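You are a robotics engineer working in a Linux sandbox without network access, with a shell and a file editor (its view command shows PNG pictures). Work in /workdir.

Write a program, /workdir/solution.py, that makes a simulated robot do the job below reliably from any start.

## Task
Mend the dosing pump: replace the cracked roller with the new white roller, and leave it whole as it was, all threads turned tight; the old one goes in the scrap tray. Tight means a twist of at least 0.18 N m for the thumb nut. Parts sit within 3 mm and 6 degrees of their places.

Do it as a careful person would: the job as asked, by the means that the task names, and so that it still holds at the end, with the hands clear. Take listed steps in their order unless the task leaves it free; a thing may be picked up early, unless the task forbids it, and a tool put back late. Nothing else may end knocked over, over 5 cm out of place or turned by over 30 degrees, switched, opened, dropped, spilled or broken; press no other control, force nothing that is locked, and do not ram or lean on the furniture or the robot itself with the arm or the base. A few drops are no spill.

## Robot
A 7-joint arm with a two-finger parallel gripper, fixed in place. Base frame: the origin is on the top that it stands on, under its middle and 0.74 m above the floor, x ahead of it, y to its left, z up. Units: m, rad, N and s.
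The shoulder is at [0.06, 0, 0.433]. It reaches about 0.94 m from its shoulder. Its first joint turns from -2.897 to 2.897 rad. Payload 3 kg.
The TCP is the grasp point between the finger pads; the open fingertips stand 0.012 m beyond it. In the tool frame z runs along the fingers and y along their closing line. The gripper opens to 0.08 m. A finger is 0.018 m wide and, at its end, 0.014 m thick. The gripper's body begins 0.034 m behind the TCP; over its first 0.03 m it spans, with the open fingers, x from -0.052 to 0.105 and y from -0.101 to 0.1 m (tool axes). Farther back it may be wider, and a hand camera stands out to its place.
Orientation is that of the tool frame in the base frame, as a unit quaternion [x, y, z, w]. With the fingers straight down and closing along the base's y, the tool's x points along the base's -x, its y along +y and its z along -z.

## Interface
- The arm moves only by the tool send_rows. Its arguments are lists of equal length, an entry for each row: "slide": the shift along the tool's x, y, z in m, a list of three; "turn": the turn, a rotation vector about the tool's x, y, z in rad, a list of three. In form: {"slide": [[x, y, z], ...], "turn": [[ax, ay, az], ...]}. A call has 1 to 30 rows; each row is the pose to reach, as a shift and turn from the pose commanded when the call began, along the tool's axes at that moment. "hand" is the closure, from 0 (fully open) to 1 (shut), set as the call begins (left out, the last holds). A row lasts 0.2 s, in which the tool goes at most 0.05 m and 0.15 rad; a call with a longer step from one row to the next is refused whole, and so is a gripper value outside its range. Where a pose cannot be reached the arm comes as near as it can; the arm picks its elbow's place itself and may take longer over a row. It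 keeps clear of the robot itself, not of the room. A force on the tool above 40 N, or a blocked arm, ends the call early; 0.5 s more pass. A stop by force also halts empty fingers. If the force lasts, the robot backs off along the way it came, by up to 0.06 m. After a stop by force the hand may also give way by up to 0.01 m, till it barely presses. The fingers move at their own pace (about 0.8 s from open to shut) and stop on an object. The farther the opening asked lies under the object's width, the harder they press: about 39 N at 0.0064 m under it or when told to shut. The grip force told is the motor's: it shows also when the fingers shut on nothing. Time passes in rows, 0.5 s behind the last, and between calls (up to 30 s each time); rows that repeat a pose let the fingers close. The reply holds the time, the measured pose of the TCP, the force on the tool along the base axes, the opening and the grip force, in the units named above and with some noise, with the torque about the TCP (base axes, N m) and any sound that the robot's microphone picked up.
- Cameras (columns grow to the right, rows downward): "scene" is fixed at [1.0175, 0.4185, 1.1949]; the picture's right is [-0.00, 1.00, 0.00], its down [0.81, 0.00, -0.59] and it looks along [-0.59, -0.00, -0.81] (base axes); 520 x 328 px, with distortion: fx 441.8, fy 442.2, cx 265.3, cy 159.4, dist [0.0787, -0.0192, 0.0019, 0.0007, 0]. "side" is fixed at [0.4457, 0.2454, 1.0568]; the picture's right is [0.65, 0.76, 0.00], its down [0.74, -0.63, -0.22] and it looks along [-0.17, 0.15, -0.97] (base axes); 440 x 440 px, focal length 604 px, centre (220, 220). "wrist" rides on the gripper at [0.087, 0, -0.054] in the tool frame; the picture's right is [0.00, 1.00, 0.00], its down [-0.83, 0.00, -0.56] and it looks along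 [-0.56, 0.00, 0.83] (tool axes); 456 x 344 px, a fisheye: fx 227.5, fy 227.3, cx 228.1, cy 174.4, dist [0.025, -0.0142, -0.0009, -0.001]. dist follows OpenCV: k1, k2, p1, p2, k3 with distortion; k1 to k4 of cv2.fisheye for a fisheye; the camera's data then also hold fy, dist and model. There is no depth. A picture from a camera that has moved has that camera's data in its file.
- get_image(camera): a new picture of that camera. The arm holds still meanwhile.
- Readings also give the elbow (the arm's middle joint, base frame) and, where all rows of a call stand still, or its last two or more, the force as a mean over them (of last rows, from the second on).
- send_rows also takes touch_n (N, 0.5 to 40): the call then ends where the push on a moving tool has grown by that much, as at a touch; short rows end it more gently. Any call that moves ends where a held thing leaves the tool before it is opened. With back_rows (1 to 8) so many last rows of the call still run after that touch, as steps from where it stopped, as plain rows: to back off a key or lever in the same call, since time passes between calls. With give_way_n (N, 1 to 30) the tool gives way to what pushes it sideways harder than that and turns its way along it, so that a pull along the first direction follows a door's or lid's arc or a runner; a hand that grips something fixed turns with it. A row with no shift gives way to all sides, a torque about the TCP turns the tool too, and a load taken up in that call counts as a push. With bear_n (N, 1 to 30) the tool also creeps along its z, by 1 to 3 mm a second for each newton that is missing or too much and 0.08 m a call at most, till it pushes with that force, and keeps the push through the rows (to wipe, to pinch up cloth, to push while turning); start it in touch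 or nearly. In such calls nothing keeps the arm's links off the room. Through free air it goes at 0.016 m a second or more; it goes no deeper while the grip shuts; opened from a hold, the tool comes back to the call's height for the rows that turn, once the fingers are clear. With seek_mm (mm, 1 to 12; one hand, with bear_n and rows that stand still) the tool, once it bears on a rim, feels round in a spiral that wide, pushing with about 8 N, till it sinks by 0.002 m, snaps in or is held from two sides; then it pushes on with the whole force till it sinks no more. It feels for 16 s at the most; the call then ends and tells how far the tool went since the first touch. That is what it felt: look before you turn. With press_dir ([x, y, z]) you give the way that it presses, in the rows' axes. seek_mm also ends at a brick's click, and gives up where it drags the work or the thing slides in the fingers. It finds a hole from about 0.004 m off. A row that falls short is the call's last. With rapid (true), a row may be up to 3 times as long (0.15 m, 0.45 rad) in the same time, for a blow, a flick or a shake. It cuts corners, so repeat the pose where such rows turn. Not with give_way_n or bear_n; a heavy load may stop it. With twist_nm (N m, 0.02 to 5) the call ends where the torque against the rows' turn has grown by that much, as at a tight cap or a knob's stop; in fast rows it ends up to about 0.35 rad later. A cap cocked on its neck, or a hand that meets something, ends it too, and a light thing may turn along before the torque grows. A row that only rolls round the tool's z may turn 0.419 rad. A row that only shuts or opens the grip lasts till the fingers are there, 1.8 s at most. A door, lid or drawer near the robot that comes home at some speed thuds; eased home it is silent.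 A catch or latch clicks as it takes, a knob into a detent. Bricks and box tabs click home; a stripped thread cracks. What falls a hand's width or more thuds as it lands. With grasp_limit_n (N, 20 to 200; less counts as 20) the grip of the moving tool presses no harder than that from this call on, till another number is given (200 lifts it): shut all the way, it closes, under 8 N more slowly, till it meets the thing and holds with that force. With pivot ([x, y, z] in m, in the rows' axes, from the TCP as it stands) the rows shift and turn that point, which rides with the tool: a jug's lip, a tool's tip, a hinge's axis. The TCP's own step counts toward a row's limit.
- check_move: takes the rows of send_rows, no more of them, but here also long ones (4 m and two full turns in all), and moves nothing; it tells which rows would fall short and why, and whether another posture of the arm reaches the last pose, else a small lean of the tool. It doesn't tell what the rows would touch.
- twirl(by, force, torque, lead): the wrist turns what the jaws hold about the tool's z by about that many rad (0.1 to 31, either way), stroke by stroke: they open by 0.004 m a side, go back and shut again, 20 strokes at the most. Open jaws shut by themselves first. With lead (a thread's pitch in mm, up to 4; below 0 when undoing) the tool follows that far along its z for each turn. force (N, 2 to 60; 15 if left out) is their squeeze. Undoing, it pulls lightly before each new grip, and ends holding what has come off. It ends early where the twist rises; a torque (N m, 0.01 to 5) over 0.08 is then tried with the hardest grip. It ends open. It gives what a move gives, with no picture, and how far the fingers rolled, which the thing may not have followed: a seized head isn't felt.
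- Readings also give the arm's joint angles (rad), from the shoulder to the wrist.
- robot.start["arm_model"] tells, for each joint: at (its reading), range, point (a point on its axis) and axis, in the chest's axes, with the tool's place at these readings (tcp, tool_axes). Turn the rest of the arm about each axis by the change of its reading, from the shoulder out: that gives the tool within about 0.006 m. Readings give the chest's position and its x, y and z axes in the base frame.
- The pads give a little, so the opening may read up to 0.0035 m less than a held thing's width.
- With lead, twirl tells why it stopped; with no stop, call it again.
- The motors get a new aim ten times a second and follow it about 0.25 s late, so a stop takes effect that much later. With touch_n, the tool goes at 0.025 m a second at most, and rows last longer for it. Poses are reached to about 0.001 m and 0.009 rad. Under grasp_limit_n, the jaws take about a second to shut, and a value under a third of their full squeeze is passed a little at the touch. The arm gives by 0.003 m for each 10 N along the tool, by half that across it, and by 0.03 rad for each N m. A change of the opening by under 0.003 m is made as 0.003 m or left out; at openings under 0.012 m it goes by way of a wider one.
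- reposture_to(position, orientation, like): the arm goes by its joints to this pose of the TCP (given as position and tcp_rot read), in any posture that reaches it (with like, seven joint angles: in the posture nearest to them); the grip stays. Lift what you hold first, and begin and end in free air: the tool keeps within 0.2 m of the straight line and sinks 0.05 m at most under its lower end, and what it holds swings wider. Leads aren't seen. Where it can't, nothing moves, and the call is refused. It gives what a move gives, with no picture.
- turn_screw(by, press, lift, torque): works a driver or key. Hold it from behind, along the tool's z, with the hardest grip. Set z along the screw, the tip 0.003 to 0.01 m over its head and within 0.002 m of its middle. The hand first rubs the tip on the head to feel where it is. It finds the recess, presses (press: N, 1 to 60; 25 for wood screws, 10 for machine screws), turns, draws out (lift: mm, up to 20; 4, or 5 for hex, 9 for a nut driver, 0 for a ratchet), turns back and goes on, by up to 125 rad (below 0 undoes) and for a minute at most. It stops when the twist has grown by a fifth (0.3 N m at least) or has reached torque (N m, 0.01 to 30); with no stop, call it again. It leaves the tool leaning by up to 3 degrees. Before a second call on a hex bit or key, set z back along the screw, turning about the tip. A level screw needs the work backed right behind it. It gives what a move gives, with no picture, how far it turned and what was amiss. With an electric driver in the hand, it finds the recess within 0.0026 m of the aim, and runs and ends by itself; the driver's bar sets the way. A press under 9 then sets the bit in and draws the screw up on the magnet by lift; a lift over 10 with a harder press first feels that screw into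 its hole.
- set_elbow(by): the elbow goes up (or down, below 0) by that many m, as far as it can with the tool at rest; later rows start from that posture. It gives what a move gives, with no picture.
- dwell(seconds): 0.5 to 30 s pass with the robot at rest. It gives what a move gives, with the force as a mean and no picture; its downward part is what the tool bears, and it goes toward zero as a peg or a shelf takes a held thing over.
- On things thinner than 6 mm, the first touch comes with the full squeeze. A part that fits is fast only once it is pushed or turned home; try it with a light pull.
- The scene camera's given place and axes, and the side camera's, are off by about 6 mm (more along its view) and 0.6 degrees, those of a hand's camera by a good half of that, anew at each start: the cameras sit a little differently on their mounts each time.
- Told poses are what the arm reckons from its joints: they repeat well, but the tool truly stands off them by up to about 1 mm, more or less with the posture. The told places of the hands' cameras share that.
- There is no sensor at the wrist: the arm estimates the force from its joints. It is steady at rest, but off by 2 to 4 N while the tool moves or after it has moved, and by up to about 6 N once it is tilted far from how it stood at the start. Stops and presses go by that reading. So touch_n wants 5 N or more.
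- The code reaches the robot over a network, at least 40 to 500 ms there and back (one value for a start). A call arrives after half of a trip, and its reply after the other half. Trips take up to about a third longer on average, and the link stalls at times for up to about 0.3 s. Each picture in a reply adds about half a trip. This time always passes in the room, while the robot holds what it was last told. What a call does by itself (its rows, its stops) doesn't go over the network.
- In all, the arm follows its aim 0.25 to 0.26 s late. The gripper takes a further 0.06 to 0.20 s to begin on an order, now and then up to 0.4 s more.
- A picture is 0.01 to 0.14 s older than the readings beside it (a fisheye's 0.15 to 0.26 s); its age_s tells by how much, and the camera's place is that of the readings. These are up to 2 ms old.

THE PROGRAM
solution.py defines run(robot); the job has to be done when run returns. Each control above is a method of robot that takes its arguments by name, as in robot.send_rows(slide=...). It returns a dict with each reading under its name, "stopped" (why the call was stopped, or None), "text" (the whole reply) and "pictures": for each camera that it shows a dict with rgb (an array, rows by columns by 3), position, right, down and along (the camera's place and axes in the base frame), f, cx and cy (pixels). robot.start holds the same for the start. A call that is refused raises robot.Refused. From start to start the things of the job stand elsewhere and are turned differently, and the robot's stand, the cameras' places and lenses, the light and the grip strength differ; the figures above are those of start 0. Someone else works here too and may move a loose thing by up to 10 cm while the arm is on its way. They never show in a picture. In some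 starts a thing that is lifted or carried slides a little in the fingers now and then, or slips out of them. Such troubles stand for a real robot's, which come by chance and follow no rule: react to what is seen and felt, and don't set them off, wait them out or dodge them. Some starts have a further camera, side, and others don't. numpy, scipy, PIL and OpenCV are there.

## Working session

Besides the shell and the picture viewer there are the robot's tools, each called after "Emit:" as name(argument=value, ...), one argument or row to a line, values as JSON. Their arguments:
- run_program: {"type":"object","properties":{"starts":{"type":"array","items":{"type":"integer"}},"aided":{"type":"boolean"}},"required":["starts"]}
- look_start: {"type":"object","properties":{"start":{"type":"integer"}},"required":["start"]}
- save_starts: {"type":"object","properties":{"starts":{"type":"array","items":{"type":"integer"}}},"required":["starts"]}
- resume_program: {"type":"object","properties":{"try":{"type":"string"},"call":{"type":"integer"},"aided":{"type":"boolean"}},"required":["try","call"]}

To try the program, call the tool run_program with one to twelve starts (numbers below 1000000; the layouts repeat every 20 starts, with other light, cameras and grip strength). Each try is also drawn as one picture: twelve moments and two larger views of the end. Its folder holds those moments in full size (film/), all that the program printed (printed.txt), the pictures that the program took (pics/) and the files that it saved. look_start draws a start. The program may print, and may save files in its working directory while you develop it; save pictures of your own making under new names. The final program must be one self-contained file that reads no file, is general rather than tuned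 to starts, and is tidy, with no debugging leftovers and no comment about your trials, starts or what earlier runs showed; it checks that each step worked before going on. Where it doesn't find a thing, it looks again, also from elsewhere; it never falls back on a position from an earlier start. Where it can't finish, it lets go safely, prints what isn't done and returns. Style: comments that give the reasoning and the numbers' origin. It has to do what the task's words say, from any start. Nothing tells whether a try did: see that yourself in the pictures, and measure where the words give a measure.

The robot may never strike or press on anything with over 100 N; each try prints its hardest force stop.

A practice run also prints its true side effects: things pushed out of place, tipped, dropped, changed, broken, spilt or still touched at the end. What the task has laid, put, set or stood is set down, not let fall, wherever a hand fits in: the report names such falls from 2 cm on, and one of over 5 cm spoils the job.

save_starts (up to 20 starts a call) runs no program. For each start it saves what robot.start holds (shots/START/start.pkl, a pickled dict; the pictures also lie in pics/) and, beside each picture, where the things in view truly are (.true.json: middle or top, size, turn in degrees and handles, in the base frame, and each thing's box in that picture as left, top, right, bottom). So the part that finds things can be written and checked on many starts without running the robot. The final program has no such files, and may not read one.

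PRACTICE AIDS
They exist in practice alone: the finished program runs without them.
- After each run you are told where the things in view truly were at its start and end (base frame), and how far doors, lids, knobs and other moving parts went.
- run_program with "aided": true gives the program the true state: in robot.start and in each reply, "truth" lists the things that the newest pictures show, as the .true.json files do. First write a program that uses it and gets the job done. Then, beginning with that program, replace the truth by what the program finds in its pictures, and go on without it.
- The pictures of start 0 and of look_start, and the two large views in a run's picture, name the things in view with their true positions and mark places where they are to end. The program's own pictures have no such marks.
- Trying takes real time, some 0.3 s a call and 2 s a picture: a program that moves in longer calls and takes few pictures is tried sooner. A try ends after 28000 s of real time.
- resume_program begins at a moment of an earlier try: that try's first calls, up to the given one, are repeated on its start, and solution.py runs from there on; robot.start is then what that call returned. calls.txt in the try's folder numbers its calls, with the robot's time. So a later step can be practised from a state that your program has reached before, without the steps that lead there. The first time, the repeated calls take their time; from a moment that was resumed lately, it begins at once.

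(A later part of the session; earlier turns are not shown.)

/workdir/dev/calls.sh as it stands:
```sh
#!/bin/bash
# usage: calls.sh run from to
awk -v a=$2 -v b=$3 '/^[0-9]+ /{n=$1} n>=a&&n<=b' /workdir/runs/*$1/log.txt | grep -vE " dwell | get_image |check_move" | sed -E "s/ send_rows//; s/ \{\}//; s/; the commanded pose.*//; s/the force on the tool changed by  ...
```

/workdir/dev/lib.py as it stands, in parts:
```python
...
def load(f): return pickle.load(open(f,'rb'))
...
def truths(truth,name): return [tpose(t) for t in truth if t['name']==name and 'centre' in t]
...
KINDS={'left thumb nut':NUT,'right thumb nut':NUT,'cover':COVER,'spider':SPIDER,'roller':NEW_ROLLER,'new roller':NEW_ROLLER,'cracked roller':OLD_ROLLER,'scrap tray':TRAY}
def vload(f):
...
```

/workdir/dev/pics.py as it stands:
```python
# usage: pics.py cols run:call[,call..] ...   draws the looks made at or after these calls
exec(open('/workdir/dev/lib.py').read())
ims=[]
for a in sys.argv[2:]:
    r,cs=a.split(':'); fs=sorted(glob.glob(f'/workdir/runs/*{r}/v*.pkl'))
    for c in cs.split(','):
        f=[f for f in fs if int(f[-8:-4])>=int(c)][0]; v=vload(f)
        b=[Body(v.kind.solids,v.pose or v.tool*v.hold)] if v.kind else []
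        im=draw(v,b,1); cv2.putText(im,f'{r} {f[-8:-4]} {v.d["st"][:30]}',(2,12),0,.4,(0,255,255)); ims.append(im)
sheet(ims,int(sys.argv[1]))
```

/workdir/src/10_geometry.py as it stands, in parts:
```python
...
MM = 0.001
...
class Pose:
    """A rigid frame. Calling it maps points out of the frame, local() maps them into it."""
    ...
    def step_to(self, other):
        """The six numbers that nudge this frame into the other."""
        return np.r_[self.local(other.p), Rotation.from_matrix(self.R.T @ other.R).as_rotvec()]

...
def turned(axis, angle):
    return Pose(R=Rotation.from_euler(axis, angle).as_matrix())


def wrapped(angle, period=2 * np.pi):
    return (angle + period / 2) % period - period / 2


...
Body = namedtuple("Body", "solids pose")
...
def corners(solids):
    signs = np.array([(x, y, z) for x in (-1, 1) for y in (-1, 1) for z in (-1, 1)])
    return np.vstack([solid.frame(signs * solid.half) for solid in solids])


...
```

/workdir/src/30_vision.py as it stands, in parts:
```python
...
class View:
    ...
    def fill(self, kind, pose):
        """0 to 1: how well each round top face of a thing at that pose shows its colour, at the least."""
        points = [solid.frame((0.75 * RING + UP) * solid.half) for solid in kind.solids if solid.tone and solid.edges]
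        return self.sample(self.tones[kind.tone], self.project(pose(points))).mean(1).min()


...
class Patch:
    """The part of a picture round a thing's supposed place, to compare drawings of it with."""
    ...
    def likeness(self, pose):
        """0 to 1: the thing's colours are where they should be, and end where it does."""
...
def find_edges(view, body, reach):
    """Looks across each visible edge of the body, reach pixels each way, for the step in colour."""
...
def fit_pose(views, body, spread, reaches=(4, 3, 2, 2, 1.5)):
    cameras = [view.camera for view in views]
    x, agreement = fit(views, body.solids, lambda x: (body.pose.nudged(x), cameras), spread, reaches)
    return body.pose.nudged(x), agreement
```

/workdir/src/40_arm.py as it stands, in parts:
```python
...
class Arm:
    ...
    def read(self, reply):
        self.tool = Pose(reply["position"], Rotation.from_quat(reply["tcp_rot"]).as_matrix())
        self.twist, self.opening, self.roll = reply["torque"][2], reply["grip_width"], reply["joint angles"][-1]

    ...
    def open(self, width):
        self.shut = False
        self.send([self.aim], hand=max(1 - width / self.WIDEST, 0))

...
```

View /workdir/v/m.png

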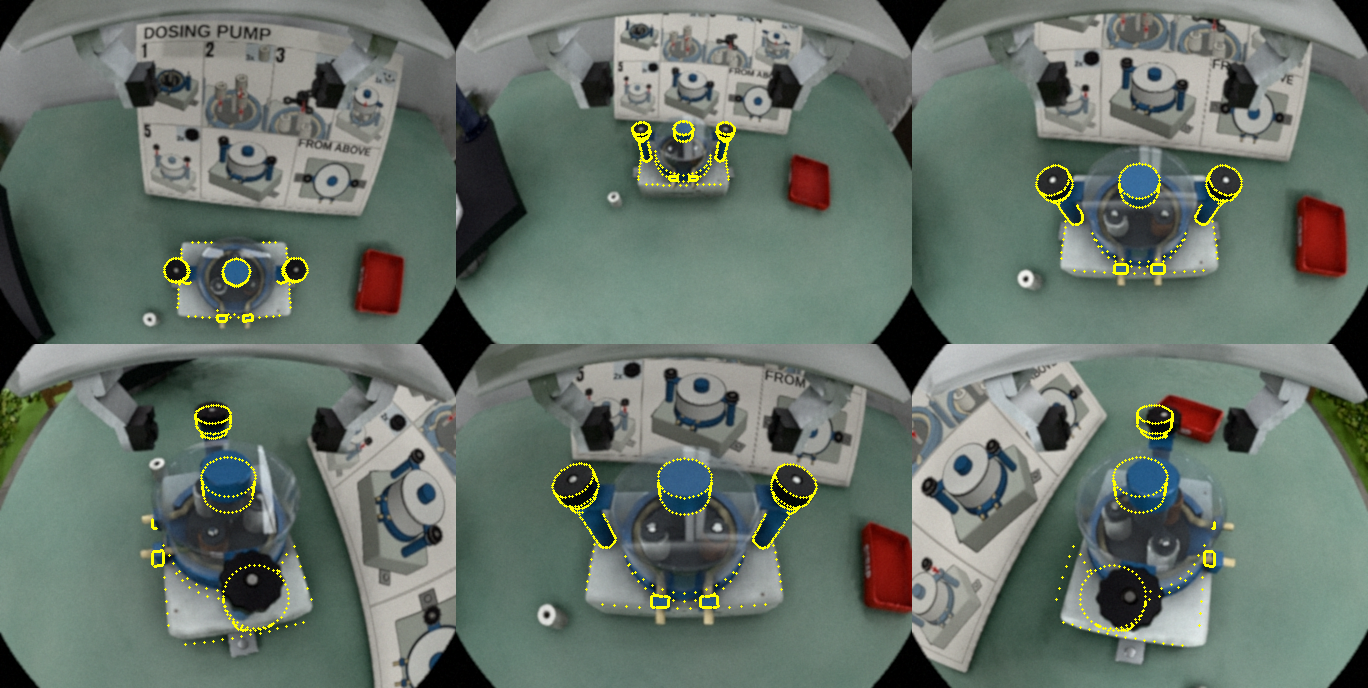

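```bash
cd /workdir && for s in 33 39; do n=$(grep -B1 -m1 "slipped" runs/016_start$s/log.txt | head -1 | cut -d' ' -f1); dev/calls.sh 016_start$s $((n-7)) $((n+6)) 200; echo; done; n=$(grep -B1 -m1 "didn't take" runs/016_start33/log.txt | head -1 | cut -d' ' -f1); dev/calls.sh 016_start33 $((n-24)) $n 170 | grep -v "regrip n\|regrip>open"; grep -h "   check" runs/016_*/log.txt | python -c "
import sys,numpy as np
a=np.array([eval(l[9:l.index(']')+1])+[float(l.split()[-1])] for l in sys.stdin]); np.set_printoptions(suppress=True,precision=2)
print(len(a)); print(a[(np.abs(a[:,:5])>[1.4,1.4,1.5,50,50]).any(1)|(a[:,5]<.5)])"
```

```text
196 take>open n=1 {hand: 0.488} p=[0.1022,0.4912,0.1598] j7=-0.583 F=[-0.1,-1.4,1.4] T=[0.12,-0.1,0.17] w=0.0412 g=0.1 
197 take>travel>move n=9 p=[0.138,0.4559,0.1487] j7=-1.042 F=[-0.6,-0.6,0.2] T=[0.04,-0.07,0.21] w=0.0412 g=0.0 
198 take>home_in n=5 p=[0.1375,0.4566,0.1494] j7=-1.042 F=[-0.4,-2.4,-0.5] T=[0.25,0.01,0.2] w=0.0412 g=0.1 
199 take>feel n=6 {touch_n: 8} p=[0.1375,0.4568,0.127] j7=-0.988 F=[-0.2,0.0,-0.5] T=[0.01,0.06,0.36] w=0.0412 g=0.0 
200 take>grip n=1 {hand: 1.0,lim: 200} p=[0.1376,0.4568,0.1272] j7=-1.004 F=[-0.8,-2.0,0.0] T=[0.17,-0.08,0.29] w=0.0288 g=40.8 
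201 lift>feel n=8 {touch_n: 28} p=[0.1375,0.4565,0.1635] j7=-1.084 F=[-0.1,-0.7,-2.3] T=[0.06,-0.09,0.02] w=0.0288 g=41.0 
203 park>look_down_on>travel>move n=13 p=[0.386,0.5478,0.1983] j7=-1.127 F=[-1.2,-1.8,0.4] T=[0.12,-0.1,0.23] w=0.0 g=22.2 heard: thud | stopped in row 11: the held thing left the tool
While trying to take the cover off: it slipped out of the fingers.
204 back_off>open n=1 {hand: 0.863} p=[0.3859,0.5477,0.1985] j7=-1.126 F=[-1.4,-1.5,0.3] T=[0.07,-0.11,0.22] w=0.0109 g=0.1 
205 back_off n=7 {touch_n: 20} p=[0.3856,0.5478,0.228] j7=-1.14 F=[-1.6,-1.6,-1.3] T=[0.08,-0.1,-0.03] w=0.0109 g=0.0 
206 find>locate>look_down_on>travel>move n=7 p=[0.3507,0.5829,0.2197] j7=-1.058 F=[-2.4,-0.8,0.0] T=[-0.01,-0.27,0.33] w=0.0109 g=0.0 
209 find>locate>look_down_on>travel>move n=7 p=[0.2902,0.5589,0.1798] j7=-0.944 F=[0.2,-0.1,1.2] T=[0.06,0.11,0.25] w=0.0109 g=0.0 

195 take>feel n=6 {touch_n: 8} p=[0.3855,-0.2085,0.127] j7=-2.594 F=[0.8,0.4,-1.2] T=[0.04,-0.13,-0.04] w=0.0413 g=0.0 
196 take>grip n=1 {hand: 1.0,lim: 200} p=[0.3855,-0.2084,0.1272] j7=-2.597 F=[2.6,0.1,-0.5] T=[-0.03,-0.07,-0.09] w=0.029 g=37.3 
197 lift>feel n=8 {touch_n: 28} p=[0.3853,-0.2077,0.1622] j7=-2.407 F=[1.0,-0.6,-1.9] T=[0.06,-0.13,-0.2] w=0.029 g=36.9 
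199 park>look_down_on>travel>move n=14 p=[0.4217,-0.4848,0.161] j7=-2.234 F=[0.8,-0.3,-0.7] T=[0.11,-0.15,-0.07] w=0.029 g=36.6 
202 park>set_down>travel>move n=10 p=[0.4013,-0.5061,0.1606] j7=-2.536 F=[0.3,1.2,-0.4] T=[-0.03,-0.22,-0.22] w=0.0 g=19.5 heard: thud | stopped in row 5: the held thing left the tool
While trying to take the cover off: it slipped out of the fingers.
203 back_off>open n=1 {hand: 0.863} p=[0.4012,-0.5061,0.1603] j7=-2.536 F=[-0.1,1.3,-0.3] T=[-0.03,-0.26,-0.21] w=0.0111 g=0.0 
204 back_off n=7 {touch_n: 20} p=[0.4016,-0.5058,0.1906] j7=-2.505 F=[0.9,0.4,-1.0] T=[0.09,-0.15,-0.16] w=0.0111 g=0.1 
205 find>locate>look_down_on>travel>move n=8 p=[0.4366,-0.471,0.1794] j7=-2.185 F=[0.7,0.2,2.4] T=[0.03,-0.15,0.06] w=0.0111 g=0.1 
208 find>locate>look_down_on>travel>move n=6 p=[0.4625,-0.4692,0.1798] j7=-2.129 F=[-0.4,0.7,-0.1] T=[-0.2,-0.15,-0.03] w=0.0111 g=0.0 

   check [-0.8,0.1,0.0,-7.0,-0.8] 0.59
467 install>slip_on>home_in n=5 p=[0.0911,0.4103,0.146] j7=-1.745 F=[-2.0,-0.4,2.4] T=[0.03,-0.02,0.23] w=0.026 g=40.8 
468 install>slip_on>feel n=11 {touch_n: 6} p=[0.0912,0.4098,0.1334] j7=-1.696 F=[-0.8,-0.6,0.3] T=[0.06,0.07,0.21] w=0.026 g=41.0 stopped in row 10: touch
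   slip_on True
469 install>let_go>open n=1 {hand: 0.525} p=[0.0912,0.4098,0.1334] j7=-1.696 F=[-0.9,-0.6,0.2] T=[0.04,0.05,0.22] w=0.0381 g=0.1 
470 install>let_go>move n=3 p=[0.091,0.4096,0.1551] j7=-1.78 F=[-0.2,-1.3,0.8] T=[0.11,0.1,-0.08] w=0.0381 g=0.1 
471 find>in_seat>look_down_on>travel>move n=17 p=[0.0554,0.4452,0.1599] j7=-0.347 F=[-2.3,-0.6,0.3] T=[0.13,-0.24,0.03] w=0.0381 g=0.0 
   fill 1.00
   FOUND left thumb nut in the pump
475 tighten>take>open n=1 {hand: 0.525} p=[0.0554,0.4452,0.16] j7=-0.347 F=[-2.3,-0.7,0.3] T=[0.14,-0.25,0.04] w=0.0381 g=0.1 
476 tighten>take>travel>move n=7 p=[0.0911,0.4096,0.1549] j7=-0.415 F=[0.4,-1.5,0.7] T=[0.26,0.07,0.13] w=0.0381 g=0.1 
477 tighten>take>home_in n=5 p=[0.0906,0.4097,0.155] j7=-0.408 F=[-1.7,-1.9,-0.3] T=[0.27,-0.16,0.19] w=0.0381 g=0.0 
478 tighten>take>home_in n=5 p=[0.0912,0.4096,0.155] j7=-0.408 F=[-2.6,-0.6,-1.1] T=[0.1,-0.28,0.25] w=0.0381 g=0.2 
479 tighten>take>feel n=6 {touch_n: 8} p=[0.0912,0.4096,0.1335] j7=-0.321 F=[-1.1,-0.5,1.4] T=[0.04,-0.04,0.24] w=0.0381 g=0.2 
480 tighten>take>grip n=1 {hand: 1.0,lim: 200} p=[0.0912,0.4096,0.1336] j7=-0.321 F=[-0.8,-0.1,1.6] T=[0.01,-0.04,0.23] w=0.026 g=41.0 
481 tighten>feel n=3 {touch_n: 6} p=[0.0912,0.4096,0.1336] j7=-0.321 F=[-1.0,-0.6,2.5] T=[0.01,-0.03,0.22] w=0.026 g=41.1 stopped in row 3: touch
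482 tighten>screw n=5 p=[0.0914,0.4096,0.1333] j7=0.874 F=[-0.1,-2.9,1.2] T=[0.14,0.06,0.15] w=0.026 g=40.5 
485 tighten>run_down>regrip>grip n=1 {hand: 1.0,lim: 20} p=[0.0912,0.4096,0.1326] j7=-1.576 F=[-2.3,-0.3,-1.3] T=[0.05,-0.24,0.09] w=0.0267 g=19.8 
486 tighten>run_down>screw n=10 p=[0.0911,0.4096,0.1322] j7=0.808 F=[-2.5,-0.7,-0.9] T=[0.11,-0.17,0.18] w=0.0264 g=19.7 
487 tighten>comes_off n=5 p=[0.0911,0.4096,0.1351] j7=0.801 F=[-3.1,0.3,-9.7] T=[-0.02,-0.16,0.04] w=0.026 g=18.1 
488 tighten>comes_off n=1 p=[0.0911,0.4096,0.1351] j7=0.799 F=[-3.0,-0.7,-1.7] T=[-0.01,-0.16,0.03] w=0.026 g=17.8 
   off True
489 tighten>let_go>open n=1 {hand: 0.525} p=[0.0913,0.4093,0.1328] j7=0.806 F=[-2.2,0.3,0.1] T=[0.07,-0.15,0.14] w=0.0381 g=0.0 
490 tighten>let_go>move n=3 p=[0.0905,0.4094,0.1547] j7=0.749 F=[-0.6,-1.6,-0.4] T=[0.19,0.02,-0.01] w=0.0381 g=0.1 
While trying to tighten the left thumb nut: its thread didnt take.
121
[[ -0.5   -0.1   -0.3  -12.1   -0.3    0.47]
 [  0.7    0.3   -0.3  -41.6  -54.6    0.7 ]
 [ -1.7   -0.1    0.2    5.2   -1.1    0.67]
 [ -2.1   -0.     0.4   10.3    0.3    0.84]
 [ -1.     0.    -0.9    6.1    0.1    0.39]
 [  0.2   -0.    -0.3  -10.4   -0.5    0.41]
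 [  0.2   -0.     0.3   -2.7    0.4    0.49]
 [  0.5   -0.1   -0.7   -8.4    0.2    0.49]
 [  0.    -0.1   -0.7   16.6    0.4    0.44]
 [ -0.     0.2    0.6  -13.8   -2.2    0.47]
 [ -2.2   -0.4    1.2  -46.8    7.1    0.57]
 [  0.4    0.     0.5    9.8    0.1    0.45]
 [  0.1    0.     0.4  -20.7   -0.1    0.49]
 [ -0.2    0.    -0.3   -9.3  -50.7    0.63]
 [  0.8    0.1    0.9   40.4    1.     0.44]
 [  0.7   -0.    -1.6  -20.1    4.3    0.79]
 [ -1.6    0.1    0.    -0.2    2.1    0.71]
 [ -0.5    0.1    0.1  -20.7    1.1    0.48]
 [ -2.     0.     0.4   -9.2   -0.1    0.76]
 [ -0.8    0.     0.    22.4   -0.2    0.45]]
```

```bash
cd /workdir && cat > dev/stats.py <<'E'
exec(open('/workdir/dev/lib.py').read())
import re
ds=sorted(sum([glob.glob(f'runs/{a}*') for a in sys.argv[2:]],[]))
def rd(l): return dict(z=eval(re.search(r'p=(\[.*?\])',l).group(1))[2],F=eval(re.search(r'F=(\[.*?\])',l).group(1)),g=float(re.search(r' g=(\S+)',l).group(1)))
if sys.argv[1]=='pull':
    R={}
    for d in ds:
        L=[l for l in open(d+'/log.txt') if ' p=[' in l]
        for a,b in zip(L,L[1:]):
            if 'comes_off' in b and 'comes_off send' not in a and 'grip' not in b.split()[1]:
                A,B=rd(a),rd(b); R.setdefault((b.split()[1],d.endswith('016_start34')),[]).append(((B['z']-A['z'])*1000,B['F'][2]-A['F'][2],B['F'][2],A['g']))
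    for k,v in R.items(): print(k,len(v),*np.percentile(v,[0,50,100],axis=0))
if sys.argv[1]=='slide':
    N={'cover':'pump cover','spider':'roller spider','new roller':'white roller','cracked roller':'cracked roller'}
    for d in ds:
        o=[]
        for f in sorted(glob.glob(d+'/v*.pkl')):
            p=load(f)
            if p['held'] is None or not p['truth']: continue
            n=p['parts'][p['held']][0]; t=Pose(p['tcp'],p['R']); e=t*Pose(*p['hold'])
            T=truths(p['truth'],N.get(n,'thumb nut'))
            if not T: continue
            T=min(T,key=lambda q:np.linalg.norm(q.p-e.p)); dd=(T.p-e.p)@t.R*1000; dy=np.degrees(wrapped(T.yaw-e.yaw)) if KINDS[n].period else 0
            if 40>np.abs(dd).max()>1.6 or abs(dy)>2: o.append(f'{f[-8:-4]} {n[:8]} {np.round(dd,1)} {dy:.0f}')
        if o: print(d[5:],'; '.join(o[:6]))
E
python dev/stats.py pull 016 015 013; python dev/stats.py slide 016 015 013 012
```

```text
('unscrew>comes_off', False) 42 [ 1.8 -3.6 -4.5 31. ] [ 2.7 -0.8 -0.5 36.9] [ 3.8  0.8  1.6 45.1]
('tighten>comes_off', False) 35 [  0.   -8.8 -10.9  16.9] [ 0.1 -6.  -5.9 18.5] [ 2.9 -3.8 -2.9 20.9]
('unscrew>comes_off', True) 101 [ 0.  -9.9 -4.1 29.4] [ 0.2 -7.1  1.2 38. ] [ 2.  -0.6  7.4 38.8]
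013_start26 0188 cover [ 0.3 -0.   2.9] -4; 0205 spider [ 0.7  0.1 -0.2] 14
013_start28 0172 right th [-0.6  0.   2.6] 0
015_start28 0261 cracked  [-1.5 -0.5  1.8] 0; 0286 new roll [4.4 0.3 3.9] 0; 0289 new roll [-0.6 -0.   2.7] 0
015_start31 0260 cracked  [-10.8  -0.7   2.3] 0; 0269 cracked  [-11.2  -0.1   2.5] 0; 0278 cracked  [-10.9  -0.5   2.5] 0; 0287 cracked  [-11.1  -0.2   2. ] 0; 0302 cracked  [-10.9  -0.2   2.4] 0; 0311 cracked  [-10.5   0.3   2.5] 0
016_start27 0267 cracked  [-1.8  0.7  1.2] 0
016_start31 0235 spider [ 0.1  0.6 -0.2] -7; 0238 spider [-0.   0.4 -0.2] -7; 0241 spider [-0.1  0.3 -0.2] -7; 0244 spider [-0.5 -0.2 -0. ] -6; 0272 cracked  [-4.9 -0.2  2.6] 0
016_start33 0320 spider [-0.1 -0.1  0.1] 8
016_start34 0861 right th [3.8 0.4 1.6] 0; 0864 right th [3.5 0.2 1.2] 0; 0884 cover [ 1.9 -0.   1. ] -0; 0907 spider [2.9 0.1 0.7] -0; 0910 spider [ 3.3  0.5 -0.4] -0; 0962 new roll [ 4.3 -0.7 -0.1] 0
016_start35 0285 new roll [ 3.7 -0.5  2.1] 0; 0296 new roll [ 4.3 -0.7  2.9] 0
016_start37 0229 spider [-0.2 -0.3  0.6] 13; 0232 spider [-0.4  0.5  0.5] 13; 0306 spider [-0.3  0.2  0.3] 3; 0465 left thu [0.7 0.6 1.9] 0
016_start38 0283 new roll [ 4.  -0.4  4.1] 0; 0362 cover [ 0.  -0.5  2.9] 0
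016_start39 0176 right th [0.6 0.8 1.7] 0
016_start44 0280 new roll [ 3.3 -0.3  3. ] 0
```

```bash
cd /workdir && python - <<'E'
exec(open('/workdir/dev/lib.py').read())
N={'cover':'pump cover','spider':'roller spider','new roller':'white roller','cracked roller':'cracked roller'}
for r,cs in (('013_start26',(188,205)),('013_start28',(172,)),('016_start31',(232,235,244)),('016_start33',(320,)),('016_start37',(229,232,306,465)),('016_start38',(362,))):
    for c in cs:
        try: p=load(f'runs/{r}/v{c:04d}.pkl')
        except: continue
        n=p['parts'][p['held']][0]; t=Pose(p['tcp'],p['R']); e=t*Pose(*p['hold'])
        T=min([q for q in p['truth'] if q['name']==N.get(n,'thumb nut')],key=lambda q:np.linalg.norm(q['centre']-e.p))
        print(r,c,p['st'][:25],np.round(e.p*1000,1),round(np.degrees(e.yaw)),{k:v for k,v in T.items() if k not in('name','box')})
E
dev/calls.sh 016_start33 314 324 160; dev/calls.sh 016_start37 222 233 160; python dev/pics.py 3 013_start26:188,205 016_start33:320 016_start37:232,465 016_start38:362
```

```text
013_start26 188 park>check_hold>look [455.8 307.2  39.9] 45 {'centre': [0.456, 0.307, 0.067], 'size': [0.154, 0.094, 0.058], 'yaw': 41.0, 'tilt': 0, 'foot_top_z': [0.037, 0.096]}
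013_start26 205 park>check_hold>look [441.8 463.5  39.8] 45 {'centre': [0.437, 0.466, 0.049], 'size': [0.057, 0.052, 0.018], 'yaw': 59.0, 'tilt': 0, 'foot_top_z': [0.04, 0.058]}
013_start28 172 park>check_hold>look [307.4 314.6  40.6] 125 {'centre': [0.307, 0.315, 0.047], 'size': [0.027, 0.027, 0.016], 'yaw': 119.0, 'tilt': 0, 'foot_top_z': [0.038, 0.055]}
016_start31 232 park>look_down_on>look [ 654.  -406.7  138.8] -45 {'centre': [0.658, -0.402, 0.148], 'size': [0.057, 0.052, 0.018], 'yaw': -45.0, 'tilt': 0, 'foot_top_z': [0.139, 0.157]}
016_start31 235 park>notice_moves>locate> [ 498.8 -308.   138.8] -45 {'centre': [0.503, -0.304, 0.148], 'size': [0.057, 0.052, 0.018], 'yaw': -52.0, 'tilt': 0, 'foot_top_z': [0.139, 0.157]}
016_start31 244 park>set_down>check_hold> [ 619.8 -441.9   25. ] -45 {'centre': [0.625, -0.438, 0.034], 'size': [0.057, 0.052, 0.018], 'yaw': -51.0, 'tilt': 0, 'foot_top_z': [0.025, 0.043]}
016_start33 320 install>slip_on>check_hol [137.8 456.3 105.1] 45 {'centre': [0.133, 0.46, 0.114], 'size': [0.057, 0.052, 0.018], 'yaw': 53.0, 'tilt': 0, 'foot_top_z': [0.105, 0.123]}
016_start37 229 park>look_down_on>look [541.    5.  139.6] 0 {'centre': [0.54, 0.011, 0.148], 'size': [0.057, 0.052, 0.018], 'yaw': 13.0, 'tilt': 0, 'foot_top_z': [0.139, 0.158]}
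016_start37 232 park>set_down>check_hold> [540.8 -45.2  24.5] 0 {'centre': [0.539, -0.039, 0.033], 'size': [0.057, 0.052, 0.018], 'yaw': 13.0, 'tilt': 0, 'foot_top_z': [0.024, 0.042]}
016_start37 306 install>slip_on>check_hol [519.5 274.7 105.3] 0 {'centre': [0.519, 0.281, 0.114], 'size': [0.057, 0.052, 0.018], 'yaw': 3.0, 'tilt': 0, 'foot_top_z': [0.105, 0.123]}
016_start37 465 install>slip_on>check_hol [453.7 274.4 129.9] -135 {'centre': [0.453, 0.275, 0.136], 'size': [0.027, 0.027, 0.016], 'yaw': -135.0, 'tilt': 0, 'foot_top_z': [0.128, 0.144]}
016_start38 362 install>slip_on>check_hol [207.6 455.8  91.9] 45 {'centre': [0.208, 0.456, 0.12], 'size': [0.154, 0.094, 0.058], 'yaw': 45.0, 'tilt': 1, 'foot_top_z': [0.089, 0.15]}
314 take>feel n=6 {touch_n: 8} p=[0.4216,0.315,0.0206] j7=-1.171 F=[-1.9,-1.6,0.4] T=[0.05,-0.22,0.24] w=0.0338 g=0.0 
315 take>grip n=1 {hand: 1.0,lim: 200} p=[0.4217,0.3151,0.0208] j7=-1.171 F=[-1.9,-1.6,0.7] T=[0.05,-0.22,0.23] w=0.0211 g=40.8 
316 lift>feel n=8 {touch_n: 28} p=[0.4212,0.3148,0.0571] j7=-1.196 F=[-2.0,-2.4,0.0] T=[0.25,-0.17,-0.05] w=0.0211 g=40.7 
318 install>slip_on>travel>move n=16 p=[0.1378,0.4563,0.1258] j7=-0.55 F=[-2.0,-1.0,0.6] T=[0.07,-0.28,0.33] w=0.0208 g=41.3 
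   check [0.8,0.2,-1.3,5.2,5.0] 0.59
321 install>slip_on>feel n=15 {touch_n: 6} p=[0.138,0.4565,0.1151] j7=-0.529 F=[-0.9,-1.3,0.4] T=[0.04,-0.11,0.23] w=0.0208 g=41.1 stopped in row 9: touch
322 install>slip_on n=10 {bear_n: 8,seek_mm: 4} p=[0.1378,0.4561,0.1067] j7=-0.447 F=[-0.2,0.3,1.5] T=[0.02,-0.02,0.34] w=0.0208 g=41.1 the tool went since the 
   slip_on True
323 install>let_go>open n=1 {hand: 0.587} p=[0.1377,0.4561,0.1066] j7=-0.447 F=[-0.4,0.4,1.6] T=[0.0,-0.03,0.35] w=0.0329 g=0.1 
324 install>let_go>move n=3 p=[0.1383,0.4561,0.1287] j7=-0.485 F=[-1.6,-0.8,0.8] T=[-0.02,-0.12,0.06] w=0.0329 g=0.1 
222 take>home_in n=5 p=[0.5199,0.2748,0.1286] j7=-0.742 F=[-0.5,0.1,-0.8] T=[-0.03,-0.17,0.11] w=0.0329 g=0.1 
223 take>feel n=6 {touch_n: 8} p=[0.5202,0.2752,0.1069] j7=-0.721 F=[-0.2,-0.1,-0.7] T=[0.02,-0.2,0.05] w=0.0329 g=0.2 
224 take>grip n=1 {hand: 1.0,lim: 200} p=[0.5201,0.2752,0.1066] j7=-0.721 F=[-0.2,-0.1,-0.7] T=[0.02,-0.19,0.06] w=0.0209 g=45.7 
225 lift>feel n=8 {touch_n: 28} p=[0.5201,0.2754,0.1431] j7=-0.756 F=[-0.3,0.7,-1.7] T=[-0.11,-0.01,0.04] w=0.0209 g=44.4 
227 park>look_down_on>travel>move n=13 p=[0.5411,0.0052,0.1602] j7=-1.33 F=[-0.6,0.8,-2.1] T=[-0.06,-0.1,0.0] w=0.0206 g=45.3 
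230 park>set_down>travel>move n=9 p=[0.5409,-0.0449,0.0451] j7=-1.314 F=[-0.4,-0.2,-1.1] T=[-0.08,-0.04,0.11] w=0.0206 g=45.0 
   check [-1.1,-0.2,0.8,-22.2,-44.3] 0.72
233 park>set_down>feel n=20 {touch_n: 6} p=[0.5414,-0.0452,0.0208] j7=-1.302 F=[-0.9,0.5,-0.9] T=[-0.21,-0.14,0.12] w=0.0206 g=44.9 stopped in row 20: touch
```

View /workdir/v/m.png

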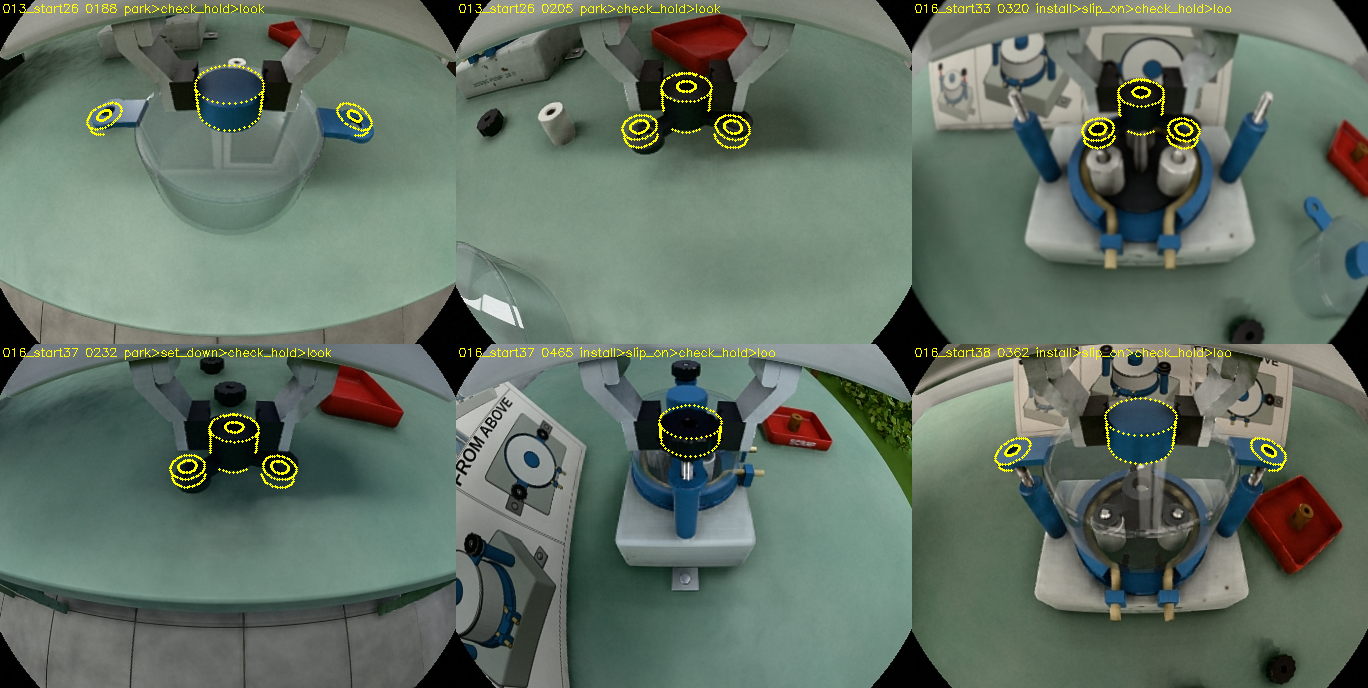

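```bash
cd /workdir
cat > dev/t_hold.py <<'E'
exec(open('/workdir/dev/lib.py').read())
N={'cover':'pump cover','spider':'roller spider'}
rng=np.random.default_rng(1)
def edge_score(v,b):
    return find_edges(v,b,1).weights.sum()
R={}
for f in sorted(glob.glob('runs/01[2356]_*/v*.pkl')):
    if 'start34' in f: continue
    p=load(f)
    if 'check_hold' not in p['st'] or p['parts'][p['held']][0] not in N: continue
    if 'slip_on' not in p['st'] and not any(k in f for k in('start26','start37','016_start31')): continue
    v=vload(f); e=v.tool*v.hold; k=v.kind
    T=min(truths(p['truth'],N[v.name]),key=lambda q:np.linalg.norm(q.p-e.p)); dy=wrapped(T.yaw-e.yaw)
    ref=e*turned('z',dy if abs(dy)>.025 else 0)
    g=e if abs(dy)>.025 else e*turned('z',rng.uniform(-.25,.25))*Pose([0,0,rng.uniform(0,.004)])
    t0=time.time(); reach=np.abs(corners(k.solids)[:,:2]).max()
    H=[g*turned('z',a)*Pose([0,0,-z*MM]) for a in np.arange(-.36,.361,2*MM/reach) for z in (0,1.5,3,4.5,6)]
    E=np.array([edge_score(v,Body(k.solids,h)) for h in H]); P=Patch(v,k,g); L=np.array([P.likeness(h) for h in H]); F=np.array([v.fill(k,h) for h in H])
    o=[]
    for S in (E,L,E*L,E*F,E*L*F):
        h=H[S.argmax()]; s,ag=fit_pose([v],Body(k.solids,h),[.0003,.0003,.002,0,0,.05],(3,2,1.5,1.5)); st=ref.step_to(s); o.append((np.degrees(st[5]),st[2]*1000,ag))
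    R.setdefault(v.name,[]).append(o)
for n,o in R.items():
    o=np.array(o); print(n,len(o))
    for i,m in enumerate('E L EL EF ELF'.split()): print(' ',m,np.percentile(np.abs(o[:,i,0]),[50,80,90,95,100]),np.percentile(o[:,i,1],[0,10,50,90,100]),o[:,i,2].min().round(2))
print(time.time()-t0)
E
time python dev/t_hold.py
```

```text
spider 24
  E [ 0.76  1.57  1.95  8.45 13.22] [-0.06  0.13  0.32  0.76  0.89] 0.57
  L [ 0.76  1.98  4.15 13.43 20.22] [-2.41 -0.05  0.32  0.76  0.98] 0.53
  EL [0.63 1.13 1.48 1.74 2.02] [-0.06  0.13  0.33  0.81  2.08] 0.57
  EF [0.76 1.57 1.95 2.36 5.9 ] [-1.39  0.    0.32  0.78  0.89] 0.57
  ELF [0.71 1.46 1.75 1.98 5.9 ] [-1.39  0.    0.32  0.81  2.08] 0.57
cover 25
  E [0.19 0.35 0.43 0.45 0.57] [-1.06  0.45  1.06  1.35  1.52] 0.57
  L [0.19 0.38 0.45 0.45 0.69] [-2.32  0.24  1.    1.34  1.52] 0.57
  EL [0.19 0.35 0.43 0.45 0.57] [-1.06  0.45  1.06  1.35  1.52] 0.57
  EF [0.23 0.41 0.52 2.26 4.35] [-3.96  0.25  1.06  1.35  1.52] 0.52
  ELF [0.23 0.41 0.52 2.26 4.35] [-3.96  0.25  1.06  1.35  1.52] 0.52
0.65700364112854
real	0m27.539s
user	0m26.987s
sys	0m0.249s
```

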